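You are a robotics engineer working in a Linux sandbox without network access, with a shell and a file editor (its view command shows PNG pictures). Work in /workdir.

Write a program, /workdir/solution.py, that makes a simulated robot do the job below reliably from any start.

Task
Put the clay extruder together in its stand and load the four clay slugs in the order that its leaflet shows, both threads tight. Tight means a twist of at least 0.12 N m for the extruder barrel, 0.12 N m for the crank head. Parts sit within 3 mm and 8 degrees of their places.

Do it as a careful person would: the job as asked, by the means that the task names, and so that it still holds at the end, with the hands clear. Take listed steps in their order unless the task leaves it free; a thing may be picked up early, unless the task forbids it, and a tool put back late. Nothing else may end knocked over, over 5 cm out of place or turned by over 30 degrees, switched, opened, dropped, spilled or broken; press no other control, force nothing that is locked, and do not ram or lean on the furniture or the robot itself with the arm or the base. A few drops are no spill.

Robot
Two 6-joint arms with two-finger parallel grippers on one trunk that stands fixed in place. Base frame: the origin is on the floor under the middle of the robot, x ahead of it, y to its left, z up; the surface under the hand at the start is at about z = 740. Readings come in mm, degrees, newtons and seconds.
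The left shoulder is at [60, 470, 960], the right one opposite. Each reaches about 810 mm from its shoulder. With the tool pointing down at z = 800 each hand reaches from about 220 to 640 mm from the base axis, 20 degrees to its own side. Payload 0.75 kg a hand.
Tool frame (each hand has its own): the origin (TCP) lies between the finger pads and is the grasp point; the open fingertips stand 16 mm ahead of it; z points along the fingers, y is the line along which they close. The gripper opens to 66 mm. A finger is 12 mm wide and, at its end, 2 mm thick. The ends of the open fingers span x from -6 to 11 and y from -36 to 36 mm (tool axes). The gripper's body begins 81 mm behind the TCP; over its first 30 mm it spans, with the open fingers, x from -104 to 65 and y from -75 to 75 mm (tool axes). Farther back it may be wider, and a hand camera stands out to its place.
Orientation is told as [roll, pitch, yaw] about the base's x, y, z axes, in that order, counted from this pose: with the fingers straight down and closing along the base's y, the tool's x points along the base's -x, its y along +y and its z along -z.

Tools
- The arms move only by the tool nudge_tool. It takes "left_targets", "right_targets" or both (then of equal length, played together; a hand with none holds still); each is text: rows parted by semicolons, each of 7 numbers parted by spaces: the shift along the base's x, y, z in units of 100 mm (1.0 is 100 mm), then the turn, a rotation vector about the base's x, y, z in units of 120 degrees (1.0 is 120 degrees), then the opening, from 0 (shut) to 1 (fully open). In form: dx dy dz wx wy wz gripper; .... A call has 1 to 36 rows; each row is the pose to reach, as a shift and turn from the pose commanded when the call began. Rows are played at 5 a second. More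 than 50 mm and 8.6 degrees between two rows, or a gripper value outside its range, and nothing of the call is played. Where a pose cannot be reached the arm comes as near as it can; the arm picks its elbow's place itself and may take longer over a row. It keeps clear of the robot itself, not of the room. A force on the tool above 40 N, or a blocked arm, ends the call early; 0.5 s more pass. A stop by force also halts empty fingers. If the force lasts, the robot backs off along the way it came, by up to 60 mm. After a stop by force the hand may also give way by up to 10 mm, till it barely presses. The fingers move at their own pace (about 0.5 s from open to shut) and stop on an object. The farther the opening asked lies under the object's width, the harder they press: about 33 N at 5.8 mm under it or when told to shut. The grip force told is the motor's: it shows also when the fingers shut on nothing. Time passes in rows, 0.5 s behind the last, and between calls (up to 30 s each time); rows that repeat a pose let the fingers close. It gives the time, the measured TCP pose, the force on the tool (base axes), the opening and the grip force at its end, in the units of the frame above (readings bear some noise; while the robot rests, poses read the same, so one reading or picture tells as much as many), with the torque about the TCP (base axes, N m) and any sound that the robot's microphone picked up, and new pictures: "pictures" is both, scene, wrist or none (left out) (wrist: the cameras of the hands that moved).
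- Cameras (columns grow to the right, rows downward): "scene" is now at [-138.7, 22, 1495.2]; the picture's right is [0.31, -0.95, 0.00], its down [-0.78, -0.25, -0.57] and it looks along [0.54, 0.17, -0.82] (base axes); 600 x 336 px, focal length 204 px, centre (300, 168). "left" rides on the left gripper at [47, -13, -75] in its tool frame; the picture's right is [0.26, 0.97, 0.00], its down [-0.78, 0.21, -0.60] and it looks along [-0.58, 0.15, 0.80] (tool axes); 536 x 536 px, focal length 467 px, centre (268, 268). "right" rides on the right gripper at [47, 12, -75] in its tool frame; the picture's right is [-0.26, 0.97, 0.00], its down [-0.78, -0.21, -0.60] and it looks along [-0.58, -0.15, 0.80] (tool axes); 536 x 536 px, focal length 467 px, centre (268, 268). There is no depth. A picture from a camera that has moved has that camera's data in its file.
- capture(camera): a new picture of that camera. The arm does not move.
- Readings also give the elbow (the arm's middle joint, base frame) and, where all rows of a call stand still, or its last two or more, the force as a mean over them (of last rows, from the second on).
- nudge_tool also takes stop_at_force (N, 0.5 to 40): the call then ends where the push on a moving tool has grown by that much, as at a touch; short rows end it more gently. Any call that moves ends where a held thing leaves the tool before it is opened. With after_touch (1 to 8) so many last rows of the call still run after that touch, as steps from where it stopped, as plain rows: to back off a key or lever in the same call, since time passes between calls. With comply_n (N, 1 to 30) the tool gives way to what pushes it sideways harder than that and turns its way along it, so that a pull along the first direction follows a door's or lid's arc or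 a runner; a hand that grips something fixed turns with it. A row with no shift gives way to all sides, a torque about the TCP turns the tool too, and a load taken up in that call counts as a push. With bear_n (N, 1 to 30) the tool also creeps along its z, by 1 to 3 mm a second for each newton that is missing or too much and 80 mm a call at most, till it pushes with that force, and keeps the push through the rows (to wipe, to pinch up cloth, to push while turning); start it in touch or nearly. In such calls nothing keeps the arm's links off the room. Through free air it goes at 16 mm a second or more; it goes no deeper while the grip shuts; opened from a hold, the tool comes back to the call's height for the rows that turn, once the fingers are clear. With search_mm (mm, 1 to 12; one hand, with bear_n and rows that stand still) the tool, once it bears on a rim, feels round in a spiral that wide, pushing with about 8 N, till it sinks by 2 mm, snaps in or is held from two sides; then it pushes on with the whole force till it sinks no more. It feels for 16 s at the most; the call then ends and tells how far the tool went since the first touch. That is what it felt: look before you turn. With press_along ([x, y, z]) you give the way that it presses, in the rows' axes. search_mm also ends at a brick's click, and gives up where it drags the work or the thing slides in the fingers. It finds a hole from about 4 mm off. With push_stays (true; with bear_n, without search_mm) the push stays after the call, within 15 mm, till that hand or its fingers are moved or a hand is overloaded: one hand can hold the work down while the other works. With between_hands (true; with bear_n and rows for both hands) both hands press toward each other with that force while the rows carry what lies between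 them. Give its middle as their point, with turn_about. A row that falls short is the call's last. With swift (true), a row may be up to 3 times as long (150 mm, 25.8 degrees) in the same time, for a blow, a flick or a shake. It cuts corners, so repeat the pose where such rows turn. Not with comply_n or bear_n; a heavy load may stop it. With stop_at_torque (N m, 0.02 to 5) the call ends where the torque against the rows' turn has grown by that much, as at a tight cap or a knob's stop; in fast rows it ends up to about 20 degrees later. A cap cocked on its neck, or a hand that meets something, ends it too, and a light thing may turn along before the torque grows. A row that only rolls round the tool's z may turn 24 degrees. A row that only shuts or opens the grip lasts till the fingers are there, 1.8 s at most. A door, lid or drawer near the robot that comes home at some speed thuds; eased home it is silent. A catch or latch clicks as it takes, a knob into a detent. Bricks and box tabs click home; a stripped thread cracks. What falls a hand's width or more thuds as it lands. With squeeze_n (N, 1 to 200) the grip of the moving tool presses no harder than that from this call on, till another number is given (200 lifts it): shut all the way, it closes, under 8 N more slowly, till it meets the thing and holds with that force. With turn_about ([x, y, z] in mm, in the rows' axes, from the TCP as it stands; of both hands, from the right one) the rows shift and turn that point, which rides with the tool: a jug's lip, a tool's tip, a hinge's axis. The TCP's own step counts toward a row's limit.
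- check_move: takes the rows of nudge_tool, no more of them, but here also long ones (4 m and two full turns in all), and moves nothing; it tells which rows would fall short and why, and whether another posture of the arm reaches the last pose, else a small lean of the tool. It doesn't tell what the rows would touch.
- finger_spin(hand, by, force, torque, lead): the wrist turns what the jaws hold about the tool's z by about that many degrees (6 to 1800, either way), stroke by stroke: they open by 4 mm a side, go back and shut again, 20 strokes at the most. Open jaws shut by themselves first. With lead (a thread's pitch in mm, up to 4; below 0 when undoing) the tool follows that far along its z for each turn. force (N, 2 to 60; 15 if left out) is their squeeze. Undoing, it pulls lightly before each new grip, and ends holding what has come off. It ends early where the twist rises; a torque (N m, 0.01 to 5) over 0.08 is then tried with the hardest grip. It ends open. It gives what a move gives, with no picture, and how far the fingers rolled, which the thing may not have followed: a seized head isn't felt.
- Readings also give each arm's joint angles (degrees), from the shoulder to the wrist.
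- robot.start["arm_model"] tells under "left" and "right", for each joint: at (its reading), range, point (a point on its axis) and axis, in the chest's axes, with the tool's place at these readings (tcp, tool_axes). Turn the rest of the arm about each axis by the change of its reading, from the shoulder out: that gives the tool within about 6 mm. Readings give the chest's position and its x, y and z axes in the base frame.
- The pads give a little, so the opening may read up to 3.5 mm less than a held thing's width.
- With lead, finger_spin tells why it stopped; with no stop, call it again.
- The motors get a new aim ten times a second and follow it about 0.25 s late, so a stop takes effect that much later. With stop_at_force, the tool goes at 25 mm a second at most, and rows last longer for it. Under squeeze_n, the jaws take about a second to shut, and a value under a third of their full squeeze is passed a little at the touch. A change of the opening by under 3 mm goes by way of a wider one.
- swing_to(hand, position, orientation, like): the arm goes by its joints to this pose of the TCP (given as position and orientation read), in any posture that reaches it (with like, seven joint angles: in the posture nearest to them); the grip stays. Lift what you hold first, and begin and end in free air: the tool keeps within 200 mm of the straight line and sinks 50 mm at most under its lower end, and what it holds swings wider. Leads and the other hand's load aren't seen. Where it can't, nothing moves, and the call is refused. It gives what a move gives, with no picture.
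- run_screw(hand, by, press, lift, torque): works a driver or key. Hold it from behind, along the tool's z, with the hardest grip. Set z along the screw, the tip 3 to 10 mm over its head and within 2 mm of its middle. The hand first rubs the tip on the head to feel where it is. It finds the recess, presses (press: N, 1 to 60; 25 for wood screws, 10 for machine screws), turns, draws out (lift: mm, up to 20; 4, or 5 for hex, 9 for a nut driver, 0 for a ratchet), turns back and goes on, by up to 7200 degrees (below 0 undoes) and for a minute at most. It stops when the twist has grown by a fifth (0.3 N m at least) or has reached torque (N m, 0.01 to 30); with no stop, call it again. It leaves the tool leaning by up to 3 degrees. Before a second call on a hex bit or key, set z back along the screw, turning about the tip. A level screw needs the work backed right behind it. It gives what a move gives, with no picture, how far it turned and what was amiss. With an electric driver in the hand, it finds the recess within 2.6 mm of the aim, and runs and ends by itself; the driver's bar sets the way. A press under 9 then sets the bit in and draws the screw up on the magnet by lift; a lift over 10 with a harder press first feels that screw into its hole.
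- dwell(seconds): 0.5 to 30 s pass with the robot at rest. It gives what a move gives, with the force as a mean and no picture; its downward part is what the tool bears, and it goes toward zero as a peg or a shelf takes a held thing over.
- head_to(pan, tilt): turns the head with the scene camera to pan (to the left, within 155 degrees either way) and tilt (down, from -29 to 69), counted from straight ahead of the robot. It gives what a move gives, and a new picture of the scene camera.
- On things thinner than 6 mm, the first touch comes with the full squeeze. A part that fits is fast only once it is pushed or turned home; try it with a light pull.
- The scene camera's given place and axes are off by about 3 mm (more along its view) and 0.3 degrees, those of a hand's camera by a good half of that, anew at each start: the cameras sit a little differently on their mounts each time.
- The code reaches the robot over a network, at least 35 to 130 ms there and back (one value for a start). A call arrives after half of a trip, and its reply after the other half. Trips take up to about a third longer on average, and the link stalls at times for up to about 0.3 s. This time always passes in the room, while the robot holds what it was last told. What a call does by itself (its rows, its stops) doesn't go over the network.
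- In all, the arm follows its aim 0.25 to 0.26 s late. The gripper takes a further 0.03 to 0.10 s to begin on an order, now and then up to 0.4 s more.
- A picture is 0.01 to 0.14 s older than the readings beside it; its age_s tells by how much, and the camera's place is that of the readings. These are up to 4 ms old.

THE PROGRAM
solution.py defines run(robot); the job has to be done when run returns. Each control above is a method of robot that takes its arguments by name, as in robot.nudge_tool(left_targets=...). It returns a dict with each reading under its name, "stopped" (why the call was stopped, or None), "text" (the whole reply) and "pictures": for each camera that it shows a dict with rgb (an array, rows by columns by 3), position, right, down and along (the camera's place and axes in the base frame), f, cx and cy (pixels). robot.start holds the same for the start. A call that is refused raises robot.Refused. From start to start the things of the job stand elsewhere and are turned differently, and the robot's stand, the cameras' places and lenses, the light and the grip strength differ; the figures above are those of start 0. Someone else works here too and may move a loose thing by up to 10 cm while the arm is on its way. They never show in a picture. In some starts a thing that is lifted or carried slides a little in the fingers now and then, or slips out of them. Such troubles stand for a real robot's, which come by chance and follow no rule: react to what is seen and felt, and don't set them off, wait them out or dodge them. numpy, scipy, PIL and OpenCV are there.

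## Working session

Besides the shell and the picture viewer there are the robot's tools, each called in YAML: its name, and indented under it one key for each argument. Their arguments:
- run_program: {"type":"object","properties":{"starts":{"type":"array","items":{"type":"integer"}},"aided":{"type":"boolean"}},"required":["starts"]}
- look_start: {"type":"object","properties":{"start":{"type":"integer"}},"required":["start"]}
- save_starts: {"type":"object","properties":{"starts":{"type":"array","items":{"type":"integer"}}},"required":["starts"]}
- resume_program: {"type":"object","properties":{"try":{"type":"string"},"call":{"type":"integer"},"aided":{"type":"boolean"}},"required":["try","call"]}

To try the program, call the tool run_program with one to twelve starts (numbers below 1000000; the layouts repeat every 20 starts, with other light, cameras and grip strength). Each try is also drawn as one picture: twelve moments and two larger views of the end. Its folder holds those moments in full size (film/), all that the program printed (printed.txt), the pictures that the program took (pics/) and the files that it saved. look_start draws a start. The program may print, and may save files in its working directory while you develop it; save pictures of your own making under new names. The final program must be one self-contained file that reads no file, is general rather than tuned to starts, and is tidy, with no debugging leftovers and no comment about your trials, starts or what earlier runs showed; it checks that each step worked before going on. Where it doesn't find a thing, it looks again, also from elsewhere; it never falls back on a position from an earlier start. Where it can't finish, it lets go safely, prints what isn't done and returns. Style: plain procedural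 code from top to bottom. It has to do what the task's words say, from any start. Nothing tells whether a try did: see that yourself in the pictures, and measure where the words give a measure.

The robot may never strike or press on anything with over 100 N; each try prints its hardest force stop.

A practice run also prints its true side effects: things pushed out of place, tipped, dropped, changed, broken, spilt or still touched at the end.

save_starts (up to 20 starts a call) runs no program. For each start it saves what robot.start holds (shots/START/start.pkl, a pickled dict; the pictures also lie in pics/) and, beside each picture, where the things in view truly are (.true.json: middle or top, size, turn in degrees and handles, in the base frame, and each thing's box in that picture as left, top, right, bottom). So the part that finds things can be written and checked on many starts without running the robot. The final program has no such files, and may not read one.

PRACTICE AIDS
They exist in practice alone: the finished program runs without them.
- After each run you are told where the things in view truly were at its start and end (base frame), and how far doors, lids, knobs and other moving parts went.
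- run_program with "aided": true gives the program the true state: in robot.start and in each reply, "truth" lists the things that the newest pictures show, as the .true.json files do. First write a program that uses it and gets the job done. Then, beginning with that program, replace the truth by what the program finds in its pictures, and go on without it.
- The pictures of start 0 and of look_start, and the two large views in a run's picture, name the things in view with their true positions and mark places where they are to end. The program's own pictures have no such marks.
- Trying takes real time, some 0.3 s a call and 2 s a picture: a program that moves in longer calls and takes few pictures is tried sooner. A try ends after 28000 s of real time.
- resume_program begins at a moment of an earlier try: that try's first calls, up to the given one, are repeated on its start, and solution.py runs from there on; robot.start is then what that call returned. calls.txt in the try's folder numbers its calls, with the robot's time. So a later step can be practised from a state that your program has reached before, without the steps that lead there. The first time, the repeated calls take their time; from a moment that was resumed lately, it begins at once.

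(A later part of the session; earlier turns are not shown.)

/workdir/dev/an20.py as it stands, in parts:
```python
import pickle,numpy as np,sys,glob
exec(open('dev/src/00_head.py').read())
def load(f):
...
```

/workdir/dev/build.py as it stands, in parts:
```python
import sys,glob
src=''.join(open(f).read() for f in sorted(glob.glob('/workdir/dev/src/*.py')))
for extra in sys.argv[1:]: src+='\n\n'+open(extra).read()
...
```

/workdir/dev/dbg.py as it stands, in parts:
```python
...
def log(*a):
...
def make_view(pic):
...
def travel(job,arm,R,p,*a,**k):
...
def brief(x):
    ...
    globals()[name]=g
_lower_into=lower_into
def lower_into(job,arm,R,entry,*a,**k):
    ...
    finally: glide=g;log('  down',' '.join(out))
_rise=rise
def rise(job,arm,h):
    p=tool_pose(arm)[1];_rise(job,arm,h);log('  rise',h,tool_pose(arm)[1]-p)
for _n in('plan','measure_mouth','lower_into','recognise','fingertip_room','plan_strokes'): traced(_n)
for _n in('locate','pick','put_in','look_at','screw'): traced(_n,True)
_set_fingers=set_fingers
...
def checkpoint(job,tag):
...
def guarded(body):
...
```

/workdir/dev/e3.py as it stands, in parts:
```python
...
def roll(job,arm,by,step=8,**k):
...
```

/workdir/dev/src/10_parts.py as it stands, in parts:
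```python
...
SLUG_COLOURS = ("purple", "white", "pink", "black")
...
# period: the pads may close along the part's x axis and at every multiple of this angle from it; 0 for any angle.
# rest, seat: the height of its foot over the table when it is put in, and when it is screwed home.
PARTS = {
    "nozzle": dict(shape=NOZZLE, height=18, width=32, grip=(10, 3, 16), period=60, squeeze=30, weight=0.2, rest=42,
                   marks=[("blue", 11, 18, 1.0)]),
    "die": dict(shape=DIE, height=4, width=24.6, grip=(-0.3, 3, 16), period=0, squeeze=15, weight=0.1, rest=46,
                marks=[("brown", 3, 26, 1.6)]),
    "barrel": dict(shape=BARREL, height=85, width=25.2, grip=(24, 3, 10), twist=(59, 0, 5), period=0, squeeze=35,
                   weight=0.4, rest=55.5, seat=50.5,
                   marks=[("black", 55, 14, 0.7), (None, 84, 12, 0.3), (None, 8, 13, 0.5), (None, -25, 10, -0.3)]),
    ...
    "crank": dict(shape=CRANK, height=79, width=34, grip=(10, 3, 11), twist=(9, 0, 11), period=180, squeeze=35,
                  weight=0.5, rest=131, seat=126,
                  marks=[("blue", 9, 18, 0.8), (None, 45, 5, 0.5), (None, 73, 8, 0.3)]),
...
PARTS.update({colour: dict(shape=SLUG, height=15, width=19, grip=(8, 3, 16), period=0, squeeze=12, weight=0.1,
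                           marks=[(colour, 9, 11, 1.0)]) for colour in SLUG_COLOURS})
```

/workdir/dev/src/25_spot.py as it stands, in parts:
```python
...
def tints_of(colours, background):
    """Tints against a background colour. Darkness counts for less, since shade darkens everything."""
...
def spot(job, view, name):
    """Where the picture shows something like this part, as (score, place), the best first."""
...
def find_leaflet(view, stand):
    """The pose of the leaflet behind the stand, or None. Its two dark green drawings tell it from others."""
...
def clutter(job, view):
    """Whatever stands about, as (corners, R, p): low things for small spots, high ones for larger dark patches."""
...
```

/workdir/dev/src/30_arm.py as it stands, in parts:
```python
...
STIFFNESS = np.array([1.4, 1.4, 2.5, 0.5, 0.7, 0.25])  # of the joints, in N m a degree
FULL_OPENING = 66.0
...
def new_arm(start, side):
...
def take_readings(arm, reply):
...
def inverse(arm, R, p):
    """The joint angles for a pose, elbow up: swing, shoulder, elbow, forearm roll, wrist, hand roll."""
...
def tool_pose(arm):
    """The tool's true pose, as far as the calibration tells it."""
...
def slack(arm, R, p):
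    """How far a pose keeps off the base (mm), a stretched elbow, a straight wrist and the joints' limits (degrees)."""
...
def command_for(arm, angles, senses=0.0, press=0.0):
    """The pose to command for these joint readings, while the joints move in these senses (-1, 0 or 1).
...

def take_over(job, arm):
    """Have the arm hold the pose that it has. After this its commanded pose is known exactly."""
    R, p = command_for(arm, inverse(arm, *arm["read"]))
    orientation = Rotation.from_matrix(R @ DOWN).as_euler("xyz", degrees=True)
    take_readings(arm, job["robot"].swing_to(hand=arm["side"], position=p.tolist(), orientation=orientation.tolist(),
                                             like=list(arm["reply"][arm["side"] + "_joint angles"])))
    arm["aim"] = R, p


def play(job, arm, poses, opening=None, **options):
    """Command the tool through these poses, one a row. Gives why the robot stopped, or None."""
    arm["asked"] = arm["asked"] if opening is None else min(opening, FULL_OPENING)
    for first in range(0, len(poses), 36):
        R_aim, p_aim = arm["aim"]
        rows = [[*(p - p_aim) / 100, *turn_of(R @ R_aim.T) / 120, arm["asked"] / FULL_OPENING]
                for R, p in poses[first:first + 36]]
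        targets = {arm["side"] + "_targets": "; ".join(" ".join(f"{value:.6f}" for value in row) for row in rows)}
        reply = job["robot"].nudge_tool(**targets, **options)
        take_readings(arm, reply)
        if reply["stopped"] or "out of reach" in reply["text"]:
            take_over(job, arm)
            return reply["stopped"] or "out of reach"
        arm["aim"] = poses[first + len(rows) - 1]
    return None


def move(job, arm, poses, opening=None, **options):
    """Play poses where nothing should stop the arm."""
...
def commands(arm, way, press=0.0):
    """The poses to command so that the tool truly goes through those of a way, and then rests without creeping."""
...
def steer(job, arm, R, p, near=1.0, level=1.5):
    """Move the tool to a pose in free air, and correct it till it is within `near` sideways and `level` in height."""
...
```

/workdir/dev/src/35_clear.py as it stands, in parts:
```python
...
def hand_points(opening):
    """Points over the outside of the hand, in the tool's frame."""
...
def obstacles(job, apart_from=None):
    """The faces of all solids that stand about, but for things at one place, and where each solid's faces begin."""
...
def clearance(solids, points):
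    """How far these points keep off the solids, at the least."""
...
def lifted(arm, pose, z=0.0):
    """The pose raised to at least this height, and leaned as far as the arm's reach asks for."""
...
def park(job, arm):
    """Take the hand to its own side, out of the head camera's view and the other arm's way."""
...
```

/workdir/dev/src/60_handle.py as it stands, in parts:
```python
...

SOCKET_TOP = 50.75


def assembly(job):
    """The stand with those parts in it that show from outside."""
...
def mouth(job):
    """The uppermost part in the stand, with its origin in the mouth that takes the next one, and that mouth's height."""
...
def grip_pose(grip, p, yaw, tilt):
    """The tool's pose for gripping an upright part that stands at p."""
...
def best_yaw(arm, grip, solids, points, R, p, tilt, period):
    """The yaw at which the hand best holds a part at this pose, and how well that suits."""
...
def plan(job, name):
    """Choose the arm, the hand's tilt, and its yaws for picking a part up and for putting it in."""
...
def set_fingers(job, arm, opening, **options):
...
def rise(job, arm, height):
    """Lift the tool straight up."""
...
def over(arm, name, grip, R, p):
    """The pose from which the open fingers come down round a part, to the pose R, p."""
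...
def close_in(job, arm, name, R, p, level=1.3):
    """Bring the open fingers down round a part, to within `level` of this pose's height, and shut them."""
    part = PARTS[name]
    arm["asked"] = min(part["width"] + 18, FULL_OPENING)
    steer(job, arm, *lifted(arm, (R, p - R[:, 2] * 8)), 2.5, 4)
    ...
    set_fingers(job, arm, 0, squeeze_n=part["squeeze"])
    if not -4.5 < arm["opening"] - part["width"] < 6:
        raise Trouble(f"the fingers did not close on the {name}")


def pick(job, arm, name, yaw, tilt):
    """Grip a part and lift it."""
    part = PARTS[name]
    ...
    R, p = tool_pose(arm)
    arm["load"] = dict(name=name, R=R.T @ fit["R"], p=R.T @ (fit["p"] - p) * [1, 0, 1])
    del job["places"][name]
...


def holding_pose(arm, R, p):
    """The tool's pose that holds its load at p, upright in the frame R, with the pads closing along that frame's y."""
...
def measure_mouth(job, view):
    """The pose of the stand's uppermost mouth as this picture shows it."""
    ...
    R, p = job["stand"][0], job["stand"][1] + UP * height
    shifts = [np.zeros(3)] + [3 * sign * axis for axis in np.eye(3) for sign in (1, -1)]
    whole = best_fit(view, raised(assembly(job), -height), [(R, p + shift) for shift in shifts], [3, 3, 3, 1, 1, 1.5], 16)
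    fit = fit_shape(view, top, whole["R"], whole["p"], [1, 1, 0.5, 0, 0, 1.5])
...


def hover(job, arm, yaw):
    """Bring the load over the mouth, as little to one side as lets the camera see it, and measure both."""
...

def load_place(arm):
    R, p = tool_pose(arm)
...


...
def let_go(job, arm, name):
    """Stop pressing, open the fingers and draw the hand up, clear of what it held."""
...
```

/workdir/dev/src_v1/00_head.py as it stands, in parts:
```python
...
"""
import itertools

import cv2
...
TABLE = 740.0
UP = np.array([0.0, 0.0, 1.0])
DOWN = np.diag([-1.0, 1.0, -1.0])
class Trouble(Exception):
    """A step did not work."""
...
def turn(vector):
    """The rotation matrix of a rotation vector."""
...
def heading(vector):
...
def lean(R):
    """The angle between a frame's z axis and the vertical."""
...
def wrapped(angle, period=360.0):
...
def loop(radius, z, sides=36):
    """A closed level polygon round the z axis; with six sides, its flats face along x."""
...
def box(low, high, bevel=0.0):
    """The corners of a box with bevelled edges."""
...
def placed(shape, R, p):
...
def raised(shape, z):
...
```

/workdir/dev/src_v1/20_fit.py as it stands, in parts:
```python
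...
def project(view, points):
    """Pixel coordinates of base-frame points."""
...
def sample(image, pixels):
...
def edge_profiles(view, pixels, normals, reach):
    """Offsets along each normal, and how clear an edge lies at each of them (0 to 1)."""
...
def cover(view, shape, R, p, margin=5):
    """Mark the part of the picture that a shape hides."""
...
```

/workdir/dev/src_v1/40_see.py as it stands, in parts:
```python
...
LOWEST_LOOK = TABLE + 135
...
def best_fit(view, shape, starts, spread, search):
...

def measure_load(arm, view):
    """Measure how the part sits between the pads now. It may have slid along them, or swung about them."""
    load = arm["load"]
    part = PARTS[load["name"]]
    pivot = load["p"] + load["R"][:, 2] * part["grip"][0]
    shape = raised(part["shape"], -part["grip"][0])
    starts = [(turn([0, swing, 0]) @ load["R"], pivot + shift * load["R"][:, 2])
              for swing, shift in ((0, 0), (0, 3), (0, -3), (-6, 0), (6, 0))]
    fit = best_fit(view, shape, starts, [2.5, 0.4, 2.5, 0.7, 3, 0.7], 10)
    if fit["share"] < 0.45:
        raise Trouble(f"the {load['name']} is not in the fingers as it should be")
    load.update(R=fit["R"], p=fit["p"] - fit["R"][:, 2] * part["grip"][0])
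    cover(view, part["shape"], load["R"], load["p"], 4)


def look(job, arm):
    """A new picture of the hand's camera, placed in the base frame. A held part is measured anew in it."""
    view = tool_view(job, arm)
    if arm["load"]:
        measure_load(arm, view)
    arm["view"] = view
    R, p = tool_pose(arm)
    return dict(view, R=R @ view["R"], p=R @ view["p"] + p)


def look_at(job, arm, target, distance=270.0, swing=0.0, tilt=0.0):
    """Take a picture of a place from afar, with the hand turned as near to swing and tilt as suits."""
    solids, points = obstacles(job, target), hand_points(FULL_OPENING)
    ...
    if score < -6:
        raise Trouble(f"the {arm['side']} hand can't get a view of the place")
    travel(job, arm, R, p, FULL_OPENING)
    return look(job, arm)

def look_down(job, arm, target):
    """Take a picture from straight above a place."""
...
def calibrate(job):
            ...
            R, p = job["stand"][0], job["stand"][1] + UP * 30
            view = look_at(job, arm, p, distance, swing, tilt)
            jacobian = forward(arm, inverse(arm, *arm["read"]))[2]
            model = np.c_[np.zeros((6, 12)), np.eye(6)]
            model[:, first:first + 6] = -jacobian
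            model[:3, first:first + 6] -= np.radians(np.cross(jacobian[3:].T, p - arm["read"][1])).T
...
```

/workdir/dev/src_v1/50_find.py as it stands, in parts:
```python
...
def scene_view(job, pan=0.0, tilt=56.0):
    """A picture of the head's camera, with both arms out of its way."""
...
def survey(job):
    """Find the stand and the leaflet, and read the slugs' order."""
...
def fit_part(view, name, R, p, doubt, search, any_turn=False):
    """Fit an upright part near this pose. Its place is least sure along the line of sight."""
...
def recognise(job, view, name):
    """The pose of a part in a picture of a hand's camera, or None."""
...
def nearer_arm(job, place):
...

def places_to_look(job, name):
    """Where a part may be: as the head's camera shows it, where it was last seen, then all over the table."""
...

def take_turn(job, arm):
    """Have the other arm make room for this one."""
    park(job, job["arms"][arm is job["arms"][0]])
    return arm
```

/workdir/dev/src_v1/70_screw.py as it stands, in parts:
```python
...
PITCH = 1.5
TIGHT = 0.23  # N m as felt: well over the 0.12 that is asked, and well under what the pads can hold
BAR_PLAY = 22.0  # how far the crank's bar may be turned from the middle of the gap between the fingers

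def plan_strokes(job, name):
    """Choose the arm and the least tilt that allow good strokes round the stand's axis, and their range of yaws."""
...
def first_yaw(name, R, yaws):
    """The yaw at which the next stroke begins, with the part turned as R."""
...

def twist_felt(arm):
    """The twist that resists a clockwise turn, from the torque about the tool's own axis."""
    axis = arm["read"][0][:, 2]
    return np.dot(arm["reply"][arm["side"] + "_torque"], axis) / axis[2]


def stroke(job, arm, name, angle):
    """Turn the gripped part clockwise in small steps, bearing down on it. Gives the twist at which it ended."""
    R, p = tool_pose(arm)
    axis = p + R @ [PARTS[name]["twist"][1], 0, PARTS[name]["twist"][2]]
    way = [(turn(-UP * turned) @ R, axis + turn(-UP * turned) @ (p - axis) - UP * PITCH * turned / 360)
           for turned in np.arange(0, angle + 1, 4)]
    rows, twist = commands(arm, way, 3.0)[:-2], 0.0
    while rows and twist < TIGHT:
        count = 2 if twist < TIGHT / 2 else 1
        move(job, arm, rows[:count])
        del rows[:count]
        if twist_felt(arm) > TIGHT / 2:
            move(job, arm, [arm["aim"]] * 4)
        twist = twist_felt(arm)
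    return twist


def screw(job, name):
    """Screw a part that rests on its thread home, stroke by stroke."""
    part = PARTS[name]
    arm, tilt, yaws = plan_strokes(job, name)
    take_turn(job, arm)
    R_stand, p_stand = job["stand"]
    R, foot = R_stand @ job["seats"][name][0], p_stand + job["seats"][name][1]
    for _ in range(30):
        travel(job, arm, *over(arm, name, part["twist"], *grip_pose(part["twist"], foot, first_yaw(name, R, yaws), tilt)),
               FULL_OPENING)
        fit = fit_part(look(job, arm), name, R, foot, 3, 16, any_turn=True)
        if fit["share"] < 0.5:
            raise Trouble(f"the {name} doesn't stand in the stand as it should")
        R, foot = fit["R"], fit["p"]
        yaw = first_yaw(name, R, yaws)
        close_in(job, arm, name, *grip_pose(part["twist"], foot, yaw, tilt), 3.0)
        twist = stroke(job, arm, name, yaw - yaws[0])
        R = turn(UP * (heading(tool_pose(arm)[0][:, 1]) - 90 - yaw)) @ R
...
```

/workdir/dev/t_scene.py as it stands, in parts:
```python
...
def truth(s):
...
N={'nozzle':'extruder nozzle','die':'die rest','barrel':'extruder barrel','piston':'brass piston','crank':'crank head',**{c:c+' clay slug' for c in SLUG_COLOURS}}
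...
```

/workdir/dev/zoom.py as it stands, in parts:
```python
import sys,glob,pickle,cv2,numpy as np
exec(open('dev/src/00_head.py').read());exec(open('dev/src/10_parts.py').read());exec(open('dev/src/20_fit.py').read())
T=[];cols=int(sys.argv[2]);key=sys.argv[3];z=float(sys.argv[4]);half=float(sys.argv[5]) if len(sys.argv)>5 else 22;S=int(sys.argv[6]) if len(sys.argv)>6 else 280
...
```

```bash
cd /workdir && cat > dev/ed.py <<'EOF'
def sub(path, old, new, count=1):
    path='/workdir/dev/src/'+path if '/' not in path else path
    s=open(path).read()
    assert old in s, (path, old[:60])
    open(path,'w').write(s.replace(old,new,count))
def cut(path, start, end, new):
    path='/workdir/dev/src/'+path if '/' not in path else path
    s=open(path).read();a=s.index(start);b=s.index(end,a) if end else len(s)
    open(path,'w').write(s[:a]+new+s[b:])
EOF
python3 - <<'EOF'
import sys;sys.path.insert(0,'/workdir/dev')
from ed import *
cut('30_arm.py','def take_over(','def play(','''def take_over(job, arm):
    """Have the arm hold the pose that it has, or one just above. After this its commanded pose is known exactly."""
    robot, side = job["robot"], arm["side"]
    arm["trim"] = np.zeros(6)
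    for lift in (0, 15, 40):
        R, p = command_for(arm, inverse(arm, *lifted(arm, arm["read"], arm["read"][1][2] + lift)))
        orientation = Rotation.from_matrix(R @ DOWN).as_euler("xyz", degrees=True)
        try:
            take_readings(arm, robot.swing_to(hand=side, position=p.tolist(), orientation=orientation.tolist(),
                                              like=list(arm["reply"][side + "_joint angles"])))
        except robot.Refused:
            continue
        arm["aim"] = R, p
        return
    raise Trouble(f"the {side} arm doesn't take its orders")


''')
cut('40_see.py','def measure_load(','def look(','''def measure_load(arm, view):
    """Measure how the part sits between the pads now. It may have slid along them, or swung about them."""
    load = arm["load"]
    part = PARTS[load["name"]]
    pivot = load["p"] + load["R"][:, 2] * part["grip"][0]
    down = -tool_pose(arm)[0][2] * [1, 0, 1]
    shape = raised(part["shape"], -part["grip"][0])
    for swings, slides, enough in (((0, -6, 6), (0, -3, 3), 0.65), ((0, -10, 10, -20, 20), (0, 3, 6, 9, 13), 0.45)):
        starts = [(turn([0, swing, 0]) @ load["R"], pivot + slide * down) for swing in swings for slide in slides]
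        fit = best_fit(view, shape, starts, [2.5, 0.4, 2.5, 0.7, 3, 0.7], 10)
        if fit["share"] > enough and holds(arm, load["name"]):
            load.update(R=fit["R"], p=fit["p"] - fit["R"][:, 2] * part["grip"][0])
            cover(view, part["shape"], load["R"], load["p"], 4)
            return
    raise Trouble(f"the {load['name']} is not in the fingers as it should be")


def holds(arm, name):
    """Whether the fingers have shut on something as wide as this part."""
    return arm["asked"] == 0 and -4.5 < arm["opening"] - PARTS[name]["width"] < 6


''')
cut('50_find.py','def places_to_look(',None,'''def take_turn(job, arm):
    """Have the other arm make room for this one."""
    park(job, job["arms"][arm is job["arms"][0]])
    job["working"] = arm
    return arm


def spotted(job, view, name):
    """The places at which the head's camera shows something like this part, apart from the other big ones."""
    view = dict(view, covered=view["covered"].copy())
    cover(view, assembly(job), *job["stand"], 0)
    for other, pose in job["places"].items():
        if other != name and other in TALL_PARTS:
            cover(view, PARTS[other]["shape"], *pose, 1)
    return [place for _, place in spot(job, view, name)[:3]]


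def locate(job, view, name):
    """Find a part with a hand's camera: where the head spots it, where it was last seen, then all over the table."""
    likely = spotted(job, view, name)
    last_seen = [job["places"].pop(name)[1]] if name in job["places"] else []
    everywhere = [job["stand"][1] + [x, y, 0] for y in (0, 150, -150, 300, -300) for x in (110, -20, -150)]
    for place in likely[:1] + last_seen + likely[1:] + everywhere:
        for _ in range(2):
            arm = take_turn(job, nearer_arm(job, place))
            view = look_at(job, arm, place + UP * PARTS[name]["height"] / 2)
            pose = view and recognise(job, view, name)
            if not pose:
                break
            if np.linalg.norm(pose[1] - place) < 45:
                job["places"][name] = pose
                return
            place = pose[1]
    raise Trouble(f"the {name} was not found")


def look_for(job, name):
    """Find a part, and the tall ones too if they are no longer where they were: they stand in the hands' way."""
    view = scene_view(job)
    job["clutter"] = clutter(job, view)
    for other in TALL_PARTS:
        known = job["places"].get(other)
        stayed = known and any(np.linalg.norm((place - known[1])[:2]) < 25 for place in spotted(job, view, other))
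        if other != name and other not in job["put_in"] and not stayed:
            locate(job, view, other)
    locate(job, view, name)
''')
sub('40_see.py','''        raise Trouble(f"the {arm['side']} hand can't get a view of the place")
''','''        return None
''')
sub('40_see.py','as near to swing and tilt as suits."""','as near to swing and tilt as suits, or give None."""')
sub('40_see.py','''            view = look_at(job, arm, p, distance, swing, tilt)
''','''            view = look_at(job, arm, p, distance, swing, tilt)
            if not view:
                continue
''')
sub('10_parts.py','''for colour in SLUG_COLOURS})
''','''for colour in SLUG_COLOURS})
TALL_PARTS = ("crank", "barrel")
''')
sub('10_parts.py','''# rest, seat: the height of its foot over the table when it is put in, and when it is screwed home.
''','''# rest, seat: the height of its foot over the table when it is put in, and when it is home; loose parts have neither.
''')
sub('10_parts.py','''squeeze=30, weight=0.2, rest=42,
                   marks''','''squeeze=30, weight=0.2,
                   rest=42, seat=42, marks''')
sub('10_parts.py','weight=0.1, rest=46,\n','weight=0.1,\n')
sub('10_parts.py','rest=55.5, seat=50.5','rest=56, seat=51.5')
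sub('10_parts.py','rest=131, seat=126','rest=130.5, seat=126')
H='60_handle.py'
sub(H,'''    if not -4.5 < arm["opening"] - part["width"] < 6:''','''    if not holds(arm, name):''')
sub(H,'''p=R.T @ (fit["p"] - p) * [1, 0, 1])''','''p=R.T @ (fit["p"] - p) * [1, 0, 1], origin=(turn(UP * yaw), fit["p"]))''')
cut(H,'def load_place(',None,'''def let_go(job, arm, height):
    """Stop pressing, open the fingers and draw the hand up by this height."""
    arm["load"] = None
    glide(job, arm, *tool_pose(arm))
    set_fingers(job, arm, FULL_OPENING)
    rise(job, arm, height)


def above_grip(name, grip="grip"):
    """How far the open hand has to rise to come clear of a part."""
    return PARTS[name]["height"] - PARTS[name][grip][0] + 25


def fingertip_room(arm):
    """How far the load's foot sticks out under the lowest corner of the fingertips."""
    load = arm["load"]
    return min((np.array([x, 0, 16]) - load["p"]) @ load["R"][:, 2] for x in (-3, 9))


def line_up(job, arm, name, yaw):
    """Hold the load just over the mouth, turned to fit. Gives its frame and the mouth's place."""
    R_mouth, entry = hover(job, arm, yaw)
    R = R_mouth @ turn(UP * (yaw - heading(R_mouth[:, 0])))
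    if name == "nozzle":
        held = R_mouth.T @ holding_pose(arm, R, entry)[0] @ arm["load"]["R"]
        R = R @ turn(-UP * wrapped(heading(held[:, 0]), 60))
    steer(job, arm, *holding_pose(arm, R, entry + R[:, 2] * 11), 2, 3)
    look(job, arm)
    steer(job, arm, *holding_pose(arm, R, entry + R[:, 2] * max(3.5, 1.5 - fingertip_room(arm))), 0.6, 1.5)
    return R, entry


def put_in(job, arm, name, yaw):
    """Set the load into the mouth and let go of it. A loose part slides down from just over the rim."""
    part = PARTS[name]
    for _ in range(3):
        R, entry = line_up(job, arm, name, yaw)
        if "rest" not in part:
            break
        depth, hardest, enough = (min(7.5, fingertip_room(arm) - 1), 2.0, 4.0) if name == "nozzle" else (6.0, 1.0, 2.0)
        if press_down(job, arm, *holding_pose(arm, R, entry - R[:, 2] * depth), hardest) < max(depth - enough, 1.5):
            turned = heading((job["stand"][0].T @ tool_pose(arm)[0] @ arm["load"]["R"])[:, 0])
            job["seats"][name] = turn(UP * turned * (name == "crank")), UP * part["rest"]
            break
        rise(job, arm, 20)
    else:
        raise Trouble(f"the {name} did not go in")
    job["put_in"].append(name)
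    let_go(job, arm, above_grip(name))


def put_back(job, arm):
    """Set the load down where it was picked up."""
    name, (R, p) = arm["load"]["name"], arm["load"]["origin"]
    rise(job, arm, 25)
    travel(job, arm, *lifted(arm, holding_pose(arm, R, p + UP * 15)))
    press_down(job, arm, *holding_pose(arm, R, p - UP * 3), 0.0)
    let_go(job, arm, above_grip(name))
''')
open('/workdir/dev/src/65_check.py','w').write('''

# ---------------------------------------------------------------- checking what was put in

FINGERTIPS = (0, 3, 16)


def take_back(job, name):
    """Note that a part is not in the stand after all."""
    job["seats"].pop(name, None)
    job["put_in"].remove(name)


def measure_seat(job, arm, name):
    """The pose of the uppermost part in a picture from the side, and how far it is over its seat and out of true."""
    part, (R, p) = PARTS[name], job["seats"][name]
    R_stand, p_stand = job["stand"]
    below = placed(assembly(dict(seats={key: pose for key, pose in job["seats"].items() if key != name})), R.T, -R.T @ p)
    planes = below["planes"] + part["shape"]["planes"]
    turns = range(0, part["period"], 15) if part["period"] else [0]
    for swing in (0, 50, -50):
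        view = look_at(job, arm, p_stand + p + UP * min(part["height"] / 2, 15), 210, swing, 16)
        if not view:
            continue
        base = best_fit(view, dict(below, planes=planes), [(R_stand @ R, p_stand + p + shift) for shift in SHIFTS],
                        [3, 3, 3, 1, 1, 1.5], 16)
        starts = [(base["R"] @ turn(UP * angle), base["p"] + UP * z) for z in (0, 3, 6, 9) for angle in turns]
        fit = best_fit(view, dict(part["shape"], planes=planes), starts, [0.2, 0.2, 2, 2, 2, 8 if part["period"] else 0], 0)
        if min(base["share"], fit["share"]) > 0.6:
            return (fit["R"], fit["p"]), (fit["p"] - base["p"])[2] + p[2] - part["seat"], lean(base["R"].T @ fit["R"])
    take_back(job, name)
    raise Trouble(f"the {name} doesn't show in the stand")


def check_nozzle(job, arm):
    """See that the nozzle is down in its socket; if it is perched on it, it is to be picked up from there."""
    pose, height, angle = measure_seat(job, arm, "nozzle")
    if height > 2.5 or angle > 5:
        take_back(job, "nozzle")
        job["places"]["nozzle"] = pose
        raise Trouble("the nozzle is not down in its socket")


def ring_share(view, ring):
    """How much of a ring shows as an edge."""
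    pixels = project(view, ring)
    normals = pixels - pixels.mean(0)
    offsets, clear = edge_profiles(view, pixels, normals / np.linalg.norm(normals, axis=1)[:, None], 3)
    return (clear * (np.abs(offsets) < 0.7)).max(1).mean()


def poke(job, arm):
    """Push what has stuck in the mouth down with the shut fingertips."""
    entry = job["stand"][1] + UP * mouth(job)[1]
    solids, points = obstacles(job, entry), hand_points(FULL_OPENING)
    choices = [(*best_yaw(arm, FINGERTIPS, solids, points, job["stand"][0], entry + UP * 25, tilt, 0), tilt)
               for tilt in range(0, 45, 4)]
    _, yaw, tilt = max(choices, key=lambda choice: choice[0] - choice[2] / 8)
    travel(job, arm, *lifted(arm, grip_pose(FINGERTIPS, entry + UP * 35, yaw, tilt)))
    entry = measure_mouth(job, look(job, arm))[1]
    set_fingers(job, arm, 0, squeeze_n=10)
    steer(job, arm, *grip_pose(FINGERTIPS, entry + UP * 20, yaw, tilt), 1.0, 3)
    press_down(job, arm, *grip_pose(FINGERTIPS, entry - UP * 3, yaw, tilt), 4.0)
    rise(job, arm, 35)
    set_fingers(job, arm, FULL_OPENING)


def check_inside(job, arm, name):
    """See from above that a loose part lies square down in the bore, and help it down where it has stuck."""
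    radius = PARTS[name]["width"] / 2
    for _ in range(4):
        view = look_down(job, arm, job["stand"][1] + UP * mouth(job)[1])
        R, entry = measure_mouth(job, view)
        if max(ring_share(view, loop(radius, -depth) @ R.T + entry) for depth in range(6, 90, 2)) > 0.27:
            break
        poke(job, arm)
    else:
        raise Trouble(f"the {name} is stuck in the mouth")
    floor, plate = (np.median(sample(view["smooth"], project(view, ring)[None])[0], axis=0)
                    for ring in (entry + loop(0.7 * radius, -10), job["stand"][1] + loop(45, 14)))
    blueness = tints_of(floor, plate)[1]
    if name == "die" and blueness > 0.4 or name == "piston" and blueness > -0.3:
        take_back(job, name)
        raise Trouble(f"the {name} doesn't show in the bore")
''')
sub(H,'SOCKET_TOP = 50.75\n','SOCKET_TOP = 50.75\nSHIFTS = np.vstack([np.zeros(3), 3 * np.eye(3), -3 * np.eye(3)])\n')
sub(H,'''    shifts = [np.zeros(3)] + [3 * sign * axis for axis in np.eye(3) for sign in (1, -1)]
''','')
sub(H,'for shift in shifts], [3, 3, 3','for shift in SHIFTS], [3, 3, 3')
S='70_screw.py'
cut(S,'TIGHT =','BAR_PLAY','''# Twists as they are felt, in N m. The joints' friction alone may feel like 0.16, and the pads slip at about 0.4.
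RISING, FIRM, HARD = 0.11, 0.23, 0.31
''')
cut(S,'def twist_felt(',None,'''def twist_felt(arm):
    """The twist that resists a clockwise turn, from the torque about the tool's axis and the lag of the hand's roll."""
    axis = arm["read"][0][:, 2]
    told = -np.dot(arm["reply"][arm["side"] + "_torque"], axis)
    lag = inverse(arm, *arm["aim"])[5] - inverse(arm, *arm["read"])[5] - 0.3
    return (told + STIFFNESS[5] * lag) / 2 / -axis[2]


def stroke(job, arm, name, angle, gently):
    """Turn the gripped part clockwise by this angle, in steps and bearing down on it. Tells if it got tight."""
    R, p = tool_pose(arm)
    axis = p + R @ [PARTS[name]["twist"][1], 0, PARTS[name]["twist"][2]]
    way = [(turn(-UP * turned) @ R, axis + turn(-UP * turned) @ (p - axis) - UP * PITCH * turned / 360)
           for turned in np.arange(0, angle + 1, 4)]
    rows, felt = commands(arm, way, 3.0)[:-2], [0.0]
    while rows:
        count = 1 if felt[-1] > RISING or gently and len(felt) < 8 else 3
        move(job, arm, rows[:count])
        del rows[:count]
        if twist_felt(arm) > RISING:
            move(job, arm, [arm["aim"]] * 3)
        felt.append(twist_felt(arm))
        if felt[-1] > HARD or min(felt[-3:]) > FIRM:
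            return True
    return False


def screw(job, name):
    """Screw a part home, stroke by stroke, till it is tight, stays so in a fresh grip, and is down on its seat."""
    part = PARTS[name]
    arm, tilt, yaws = plan_strokes(job, name)
    take_turn(job, arm)
    R_stand, p_stand = job["stand"]
    R, foot = R_stand @ job["seats"][name][0], p_stand + job["seats"][name][1]
    tight = False
    for _ in range(30):
        travel(job, arm, *over(arm, name, part["twist"], *grip_pose(part["twist"], foot, first_yaw(name, R, yaws), tilt)),
               FULL_OPENING)
        fit = fit_part(look(job, arm), name, R, foot, 3, 16, any_turn=True)
        if fit["share"] < 0.5:
            R, foot = measure_seat(job, arm, name)[0]
            continue
        R, foot = fit["R"], fit["p"]
        yaw = first_yaw(name, R, yaws)
        close_in(job, arm, name, *grip_pose(part["twist"], foot, yaw, tilt), 3.0)
        was_tight, tight = tight, stroke(job, arm, name, yaw - yaws[0], tight)
        turned = wrapped(yaw + 90 - heading(tool_pose(arm)[0][:, 1]) - 160) + 160
        R = turn(-UP * turned) @ R
        job["seats"][name] = R_stand.T @ R, UP * part["seat" if tight else "rest"]
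        let_go(job, arm, above_grip(name, "twist"))
        if was_tight and tight and turned < 25:
            if measure_seat(job, arm, name)[1] > 2.5:
                raise Trouble(f"the {name} is hard to turn before it is down")
            return
    raise Trouble(f"the {name} does not get tight")
''')
open('/workdir/dev/src/80_run.py','w').write('''

# ---------------------------------------------------------------- the job

def recover(job):
    """Put back what a hand still holds, and bring the hands up into free air."""
    for arm in job["arms"]:
        with contextlib.suppress(Trouble):
            if arm["load"] and holds(arm, arm["load"]["name"]):
                put_back(job, arm)
        with contextlib.suppress(Trouble):
            if arm["asked"] < FULL_OPENING or arm["read"][1][2] < LOWEST_LOOK:
                let_go(job, arm, 70)


def fetch(job, name):
    """Find a part, pick it up and put it into the stand."""
    if name not in job["places"] or np.linalg.norm((job["places"][name][1] - job["stand"][1])[:2]) > 20:
        look_for(job, name)
    choice = plan(job, name)
    arm = take_turn(job, choice["arm"])
    pick(job, arm, name, choice["pick_yaw"], choice["tilt"])
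    put_in(job, arm, name, choice["put_yaw"])


def add_part(job, name):
    """Do the leaflet's step for one part and check it; try again where something goes wrong."""
    for _ in range(6):
        try:
            if name not in job["put_in"]:
                fetch(job, name)
            if name == "nozzle":
                check_nozzle(job, job["working"])
            elif "twist" in PARTS[name]:
                screw(job, name)
            else:
                check_inside(job, job["working"], name)
            return
        except Trouble as trouble:
            print(f"{name}: {trouble}")
            recover(job)
    raise Trouble(f"the {name} could not be put in its place")


def run(robot):
    job = dict(robot=robot, arms=[new_arm(robot.start, side) for side in ("left", "right")], working=None,
               stand=None, clutter=[], places={}, put_in=[], seats={})
    to_do = ["nozzle", "die", "barrel", "slugs", "piston", "crank"]
    try:
        for arm in job["arms"]:
            take_over(job, arm)
        survey(job)
        calibrate(job)
        to_do[3:4] = job["order"]
        while to_do:
            add_part(job, to_do[0])
            del to_do[0]
        print("The extruder is put together and loaded, and both threads are tight.")
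    except (Trouble, robot.Refused) as trouble:
        print(f"Stopped, because {trouble}. Not done: {', '.join(to_do)}.")
        recover(job)
    for arm in job["arms"]:
        with contextlib.suppress(Trouble):
            park(job, arm)
''')
sub('00_head.py','import itertools\n','import contextlib\nimport itertools\n')
D='/workdir/dev/dbg.py'
cut(D,'_lower_into=lower_into','_rise=rise','''_press_down=press_down
def press_down(job,arm,R,p,*a,**k):
    global glide
    g=glide;out=[]
    def glide(job,arm,*b,**kk):
        g(job,arm,*b,**kk)
        if len(b)>3: out.append('%g:%.1f,%.1f,%.1f'%(b[3],*(tool_pose(arm)[1]-p)))
    try: return _press_down(job,arm,R,p,*a,**k)
    finally: glide=g;log('  down',' '.join(out))
_ring_share=ring_share;RINGS=[]
def ring_share(v,ring):
    r=_ring_share(v,ring);RINGS.append(r)
    if len(RINGS)==42: log('  rings %.2f'%max(RINGS),''.join('%d'%min(9,10*x) for x in RINGS));RINGS.clear()
    return r
''')
sub(D,"'measure_mouth','lower_into','recognise','fingertip_room','plan_strokes')","'measure_mouth','recognise','fingertip_room','plan_strokes','measure_seat')")
sub(D,"'look_at','screw')","'look_at','screw','poke','put_back','recover','check_inside')")
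open(D,'a').write('''
_print=print
def print(*a,**k):
    _print(*a,**k)
    if 'file' not in k: log('PRINT',*a)
''')
open('/workdir/dev/e1.py','w').write('''_add_part=add_part
def add_part(job,name):
    checkpoint(job,name);_add_part(job,name)
_screw=screw
def screw(job,name):
    checkpoint(job,name+'_in');_screw(job,name)
_calibrate=calibrate
def calibrate(job):
    log('stand',brief(job['stand']),job['order']);_calibrate(job);log('stand',brief(job['stand']),[a['offsets'] for a in job['arms']])
run=guarded(run)
''')
EOF
cat > dev/t_plan.py <<'EOF'
import sys,pickle,json,glob,time;sys.path.insert(0,'/workdir');sys.path.insert(0,'/workdir/dev')
from t_scene import *
def setup(s):
    th=truth(s);st=pickle.load(open(f'shots/{s}/start.pkl','rb'));v=make_view(st['pictures']['scene'])
    stand=(np.eye(3),np.append(th['extruder stand']['centre'][:2],TABLE));lf=find_leaflet(v,stand[1]) or (np.eye(3),stand[1]+[195,15,0])
    job=dict(arms=[new_arm(st,x) for x in('left','right')],stand=stand,leaflet=lf,seats={},places={},put_in=[],clutter=[])
    pos={k:(turn(UP*th[n]['yaw']),np.append(th[n]['centre'][:2],TABLE+15*(k=='die'))) for k,n in N.items() if n in th}
    t=th.get('label stand')
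    if t: job['clutter'].append((box([-45,-35,0],[45,35,65]),np.eye(3),np.append(t['centre'][:2],TABLE)))
    return job,pos
if __name__=='__main__':
  for s in map(int,sys.argv[1:]) if sys.argv[1:] else range(20):
    job,pos=setup(s);job['places']=dict(pos);out='';t=time.time()
    for name in('nozzle','die','barrel',*SLUG_COLOURS,'piston','crank'):
        if name in pos:
            c=plan(job,name);del job['places'][name]
            out+=' %s:%s%d/%.0f'%(name[:3],c['arm']['side'][0],c['tilt'],c['comfort'])+('!' if c['comfort']<4 else '')
        if 'seat' in PARTS[name]: job['seats'][name]=np.eye(3),UP*PARTS[name]['seat']
    print(s,out,'%.0fs'%(time.time()-t),flush=True)
EOF
python3 dev/build.py && python3 dev/t_plan.py
```

```text
1377 lines
0  noz:l24/4 die:r4/10 bar:r8/10 pur:r8/10 whi:l12/10 bla:l12/10 cra:l12/10 14s
1  noz:r24/6 die:r4/10 bar:l8/10 pur:r8/10 whi:l12/10 pin:l12/10 bla:r8/10 pis:l12/10 cra:l12/9 37s
2  noz:l0/10 die:r36/10 bar:r36/9 pur:l0/10 whi:l4/10 pin:l0/10 bla:l0/10 pis:l28/10 cra:l8/10 28s
3  noz:r36/2! die:r12/10 bar:r12/9 whi:l44/2! pis:l20/4 cra:l20/9 10s
4  noz:l0/10 bar:l0/10 pur:l0/10 whi:l0/10 pin:l24/6 bla:l0/10 pis:r28/9 cra:l0/9 25s
5  noz:l20/-0! die:r12/10 bar:l0/9 pur:l-4/9 whi:r16/10 pin:l0/9 bla:l4/10 pis:l12/3! cra:r16/10 23s
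6  noz:r24/9 die:r24/10 bar:l8/9 pur:l12/10 whi:l12/10 pin:r24/10 bla:l12/9 pis:r24/10 cra:l12/9 11s
7  noz:l0/10 die:l12/10 bar:r40/10 pur:l0/4! whi:l0/10 pin:l12/10 bla:l0/9 pis:l0/10 cra:l0/10 12s
8  noz:r0/10 die:r0/10 bar:l0/10 pur:r16/10 pin:r0/10 bla:l-4/9 pis:r0/10 cra:l4/9 32s
9  noz:l12/10 bar:l4/10 whi:l0/10 pin:l0/10 pis:l0/9 cra:l0/9 16s
10  noz:r36/7 die:r24/9 bar:l0/10 pur:l0/10 pin:l0/10 bla:l-12/9 pis:r28/9 cra:l0/9 15s
11  noz:r0/10 die:r0/10 bar:l12/10 pur:r0/10 pin:r16/10 pis:r0/10 cra:l16/10 30s
12  noz:r20/9 die:l4/10 bar:l20/10 pin:l8/10 pis:r20/10 cra:l0/10 24s
13  noz:r28/9 die:l4/10 bar:r28/10 pur:l20/7 whi:l4/10 pin:r28/10 bla:l0/10 pis:r28/10 cra:l0/10 11s
14  noz:r4/10 die:r4/9 bar:r4/10 pur:l12/10 pin:r8/10 bla:l12/10 pis:r20/10 cra:l12/10 19s
15  noz:r12/8 die:r0/10 bar:r0/10 pur:r0/7 whi:r12/6 bla:r24/6 pis:r24/10 cra:r36/10 14s
16  noz:r36/7 die:r36/10 bar:l0/10 pur:l20/-1! pin:l0/10 bla:l28/5 pis:r36/9 cra:l0/9 22s
17  noz:r4/10 die:r4/10 bar:r12/10 pur:r12/3! whi:l12/10 pin:r12/9 bla:l16/7 cra:l12/9 10s
18  noz:r24/9 die:r40/6 bar:r24/9 pur:l16/10 whi:l12/10 bla:l12/10 pis:r24/9 cra:l12/10 10s
19  noz:r32/10 die:r24/9 bar:r24/10 pur:l0/10 whi:l16/10 bla:l-4/10 pis:r28/10 cra:l0/9 10s
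```

```bash
cd /workdir && cat > dev/t_plan2.py <<'EOF'
import sys;sys.path.insert(0,'/workdir/dev')
from t_plan import *
np.set_printoptions(precision=0,suppress=True,linewidth=200)
ORDER=('nozzle','die','barrel',*SLUG_COLOURS,'piston','crank')
for a in sys.argv[1:]:
    s,name=a.split(':');s=int(s);job,pos=setup(s);k=ORDER.index(name)
    job['places']={n:pos[n] for n in ORDER[k:] if n in pos}
    for n in ORDER[:k]:
        if 'seat' in PARTS[n]: job['seats'][n]=np.eye(3),UP*PARTS[n]['seat']
    part=PARTS[name];R,p=pos[name];print(s,name,'at',p,'stand',job['stand'][1],'leaflet',job['leaflet'][1],round(heading(job['leaflet'][0][:,0])),{n:(q[1]-p)[:2] for n,q in job['places'].items() if 0<np.linalg.norm(q[1]-p)<130})
    entry=job['stand'][1]+UP*mouth(job)[1];rp,rs=obstacles(job,p),obstacles(job,entry);pts=hand_points(part['width']+18)
    for arm in job['arms']:
        o=''
        for tilt in range(-16,57,8):
            c,y=best_yaw(arm,part['grip'],rp,pts,R,p,tilt,part['period']);c2,y2=best_yaw(arm,part['grip'],rs,pts,np.eye(3),entry+UP*15,tilt,60 if name=='nozzle' else 0)
            P=grip_pose(part['grip'],p,y,tilt);o+=' %d:[y%.0f s%.0f c%.0f|%.0f]'%(tilt,y,slack(arm,*P),clearance(rp,pts@P[0].T+P[1]),c2)
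        print('  ',arm['side'][0],o)
EOF
python3 dev/t_plan2.py 5:nozzle 16:purple 3:nozzle 3:white 5:piston 17:purple 0:nozzle 7:purple
```

```text
5 nozzle at [531.   5. 740.] stand [425.  35. 740.] leaflet [547.  21. 740.] 13 {'piston': array([-13.,  65.])}
   l  -16:[y-46 s-16 c-0|9] -8:[y-46 s-16 c-0|9] 0:[y-46 s-16 c-0|10] 8:[y-46 s-16 c-0|10] 16:[y-46 s-11 c-0|10] 24:[y-46 s4 c0|10] 32:[y-46 s10 c1|10] 40:[y-46 s-2 c1|10] 48:[y14 s-9 c-7|10] 56:[y14 s-10 c-9|6]
   r  -16:[y74 s-16 c-0|-16] -8:[y74 s-16 c-0|-16] 0:[y74 s-16 c-0|-16] 8:[y74 s-16 c-0|-4] 16:[y74 s-16 c-0|10] 24:[y74 s-3 c-0|10] 32:[y14 s3 c1|10] 40:[y74 s7 c1|10] 48:[y74 s8 c-4|10] 56:[y74 s-3 c-8|3]
16 purple at [577.  53. 740.] stand [475.  85. 740.] leaflet [633.  37. 741.] 0 {'black': array([ 3., 46.])}
   l  -16:[y-39 s-16 c0|9] -8:[y-39 s-16 c1|9] 0:[y-39 s-16 c13|10] 8:[y-39 s-16 c10|10] 16:[y-39 s-16 c-2|10] 24:[y-9 s-1 c-6|10] 32:[y-79 s1 c-1|10] 40:[y-79 s4 c-1|10] 48:[y-79 s4 c0|10] 56:[y-79 s4 c-2|10]
   r  -16:[y45 s-16 c0|-16] -8:[y45 s-16 c4|-16] 0:[y45 s-16 c9|-16] 8:[y45 s-16 c5|-16] 16:[y45 s-16 c5|-16] 24:[y45 s-16 c5|-16] 32:[y45 s-16 c6|6] 40:[y45 s-9 c6|10] 48:[y45 s-2 c3|10] 56:[y65 s-4 c0|10]
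3 nozzle at [605. -53. 740.] stand [475. -15. 740.] leaflet [670.   0. 740.] 0 {'white': array([10., 74.])}
   l  -16:[y-46 s-16 c1|-16] -8:[y-46 s-16 c13|-16] 0:[y-46 s-16 c29|-16] 8:[y-46 s-16 c29|-16] 16:[y-46 s-16 c23|8] 24:[y-46 s-16 c11|10] 32:[y-46 s-16 c-2|10] 40:[y-46 s-16 c-1|10] 48:[y-46 s-11 c-2|10] 56:[y-46 s-8 c-10|5]
   r  -16:[y14 s-16 c-0|-16] -8:[y14 s-16 c0|-16] 0:[y14 s-16 c15|-16] 8:[y14 s-16 c27|6] 16:[y14 s-16 c23|10] 24:[y14 s-16 c16|10] 32:[y14 s0 c13|10] 40:[y14 s5 c5|10] 48:[y74 s1 c17|10] 56:[y74 s1 c15|8]
3 white at [615.  21. 740.] stand [475. -15. 740.] leaflet [670.   0. 740.] 0 {}
   l  -16:[y-39 s-16 c1|-16] -8:[y-39 s-16 c2|-16] 0:[y-39 s-16 c14|-16] 8:[y-39 s-16 c31|-16] 16:[y-39 s-16 c29|-0] 24:[y-39 s-16 c24|10] 32:[y-39 s-9 c22|10] 40:[y-39 s0 c15|10] 48:[y-59 s1 c13|10] 56:[y-59 s2 c4|10]
   r  -16:[y41 s-16 c0|-11] -8:[y41 s-16 c-0|-16] 0:[y41 s-16 c16|-16] 8:[y41 s-16 c32|-16] 16:[y41 s-16 c21|10] 24:[y41 s-16 c9|10] 32:[y41 s-16 c1|10] 40:[y41 s-16 c-2|10] 48:[y41 s-4 c-2|10] 56:[y31 s-5 c-12|10]
5 piston at [518.  70. 740.] stand [425.  35. 740.] leaflet [547.  21. 740.] 13 {}
   l  -16:[y69 s1 c-0|9] -8:[y79 s0 c-0|9] 0:[y-41 s-16 c2|9] 8:[y-21 s4 c3|10] 16:[y-11 s10 c4|10] 24:[y-51 s16 c2|10] 32:[y-51 s4 c1|10] 40:[y-71 s10 c0|10] 48:[y-71 s2 c-0|10] 56:[y-91 s9 c-0|10]
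   r  -16:[y50 s-16 c0|-16] -8:[y50 s-16 c-0|-16] 0:[y50 s-16 c-0|-16] 8:[y50 s-16 c2|-16] 16:[y50 s-16 c3|10] 24:[y50 s-16 c-5|10] 32:[y50 s-5 c-6|10] 40:[y70 s-1 c-12|10] 48:[y80 s-2 c-5|10] 56:[y80 s-1 c-5|10]
17 purple at [519. -51. 740.] stand [425. -15. 740.] leaflet [620.   0. 740.] 0 {}
   l  -16:[y-49 s-16 c11|3] -8:[y-49 s-16 c9|-16] 0:[y-49 s-16 c8|-16] 8:[y-49 s-16 c7|-0] 16:[y-49 s-16 c4|10] 24:[y-49 s-16 c-6|10] 32:[y-29 s-2 c-8|10] 40:[y-19 s-0 c-8|10] 48:[y-9 s-4 c-9|10] 56:[y-89 s-3 c-1|10]
   r  -16:[y-78 s-1 c8|9] -8:[y162 s-13 c-9|9] 0:[y42 s-16 c5|-5] 8:[y42 s-1 c0|10] 16:[y82 s4 c4|10] 24:[y92 s6 c5|10] 32:[y92 s8 c6|10] 40:[y92 s9 c6|10] 48:[y92 s8 c6|10] 56:[y92 s7 c5|10]
0 nozzle at [539.  13. 740.] stand [425. -15. 740.] leaflet [620.   0. 740.] 0 {}
   l  -16:[y-41 s-16 c7|-15] -8:[y-41 s-16 c16|-16] 0:[y-41 s-16 c15|-16] 8:[y-41 s-16 c14|9] 16:[y-41 s-12 c12|10] 24:[y-41 s4 c7|10] 32:[y-41 s10 c4|10] 40:[y-41 s-2 c-4|10] 48:[y-101 s-7 c-11|10] 56:[y-101 s-8 c-17|1]
   r  -16:[y19 s-16 c0|9] -8:[y19 s-16 c11|9] 0:[y19 s-16 c28|8] 8:[y19 s-16 c30|10] 16:[y19 s-16 c23|10] 24:[y19 s-12 c11|10] 32:[y19 s1 c-2|10] 40:[y79 s2 c5|10] 48:[y79 s4 c3|10] 56:[y19 s-2 c-7|0]
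7 purple at [444. 245. 740.] stand [425. 135. 740.] leaflet [605. 241. 742.] 8 {'crank': array([72., 24.])}
   l  -16:[y10 s22 c4|10] -8:[y30 s28 c6|10] 0:[y30 s29 c6|10] 8:[y60 s30 c7|10] 16:[y-40 s5 c5|10] 24:[y-60 s3 c3|10] 32:[y-60 s2 c8|10] 40:[y-80 s11 c2|10] 48:[y-80 s1 c6|10] 56:[y-90 s7 c3|9]
   r  -16:[y62 s-16 c-10|-16] -8:[y62 s-16 c-5|-16] 0:[y62 s-16 c1|-16] 8:[y62 s-16 c7|-16] 16:[y62 s-16 c-2|-16] 24:[y62 s-16 c-5|-16] 32:[y62 s-16 c-7|-16] 40:[y62 s-16 c-10|10] 48:[y172 s-16 c-12|10] 56:[y182 s-18 c-14|10]
```

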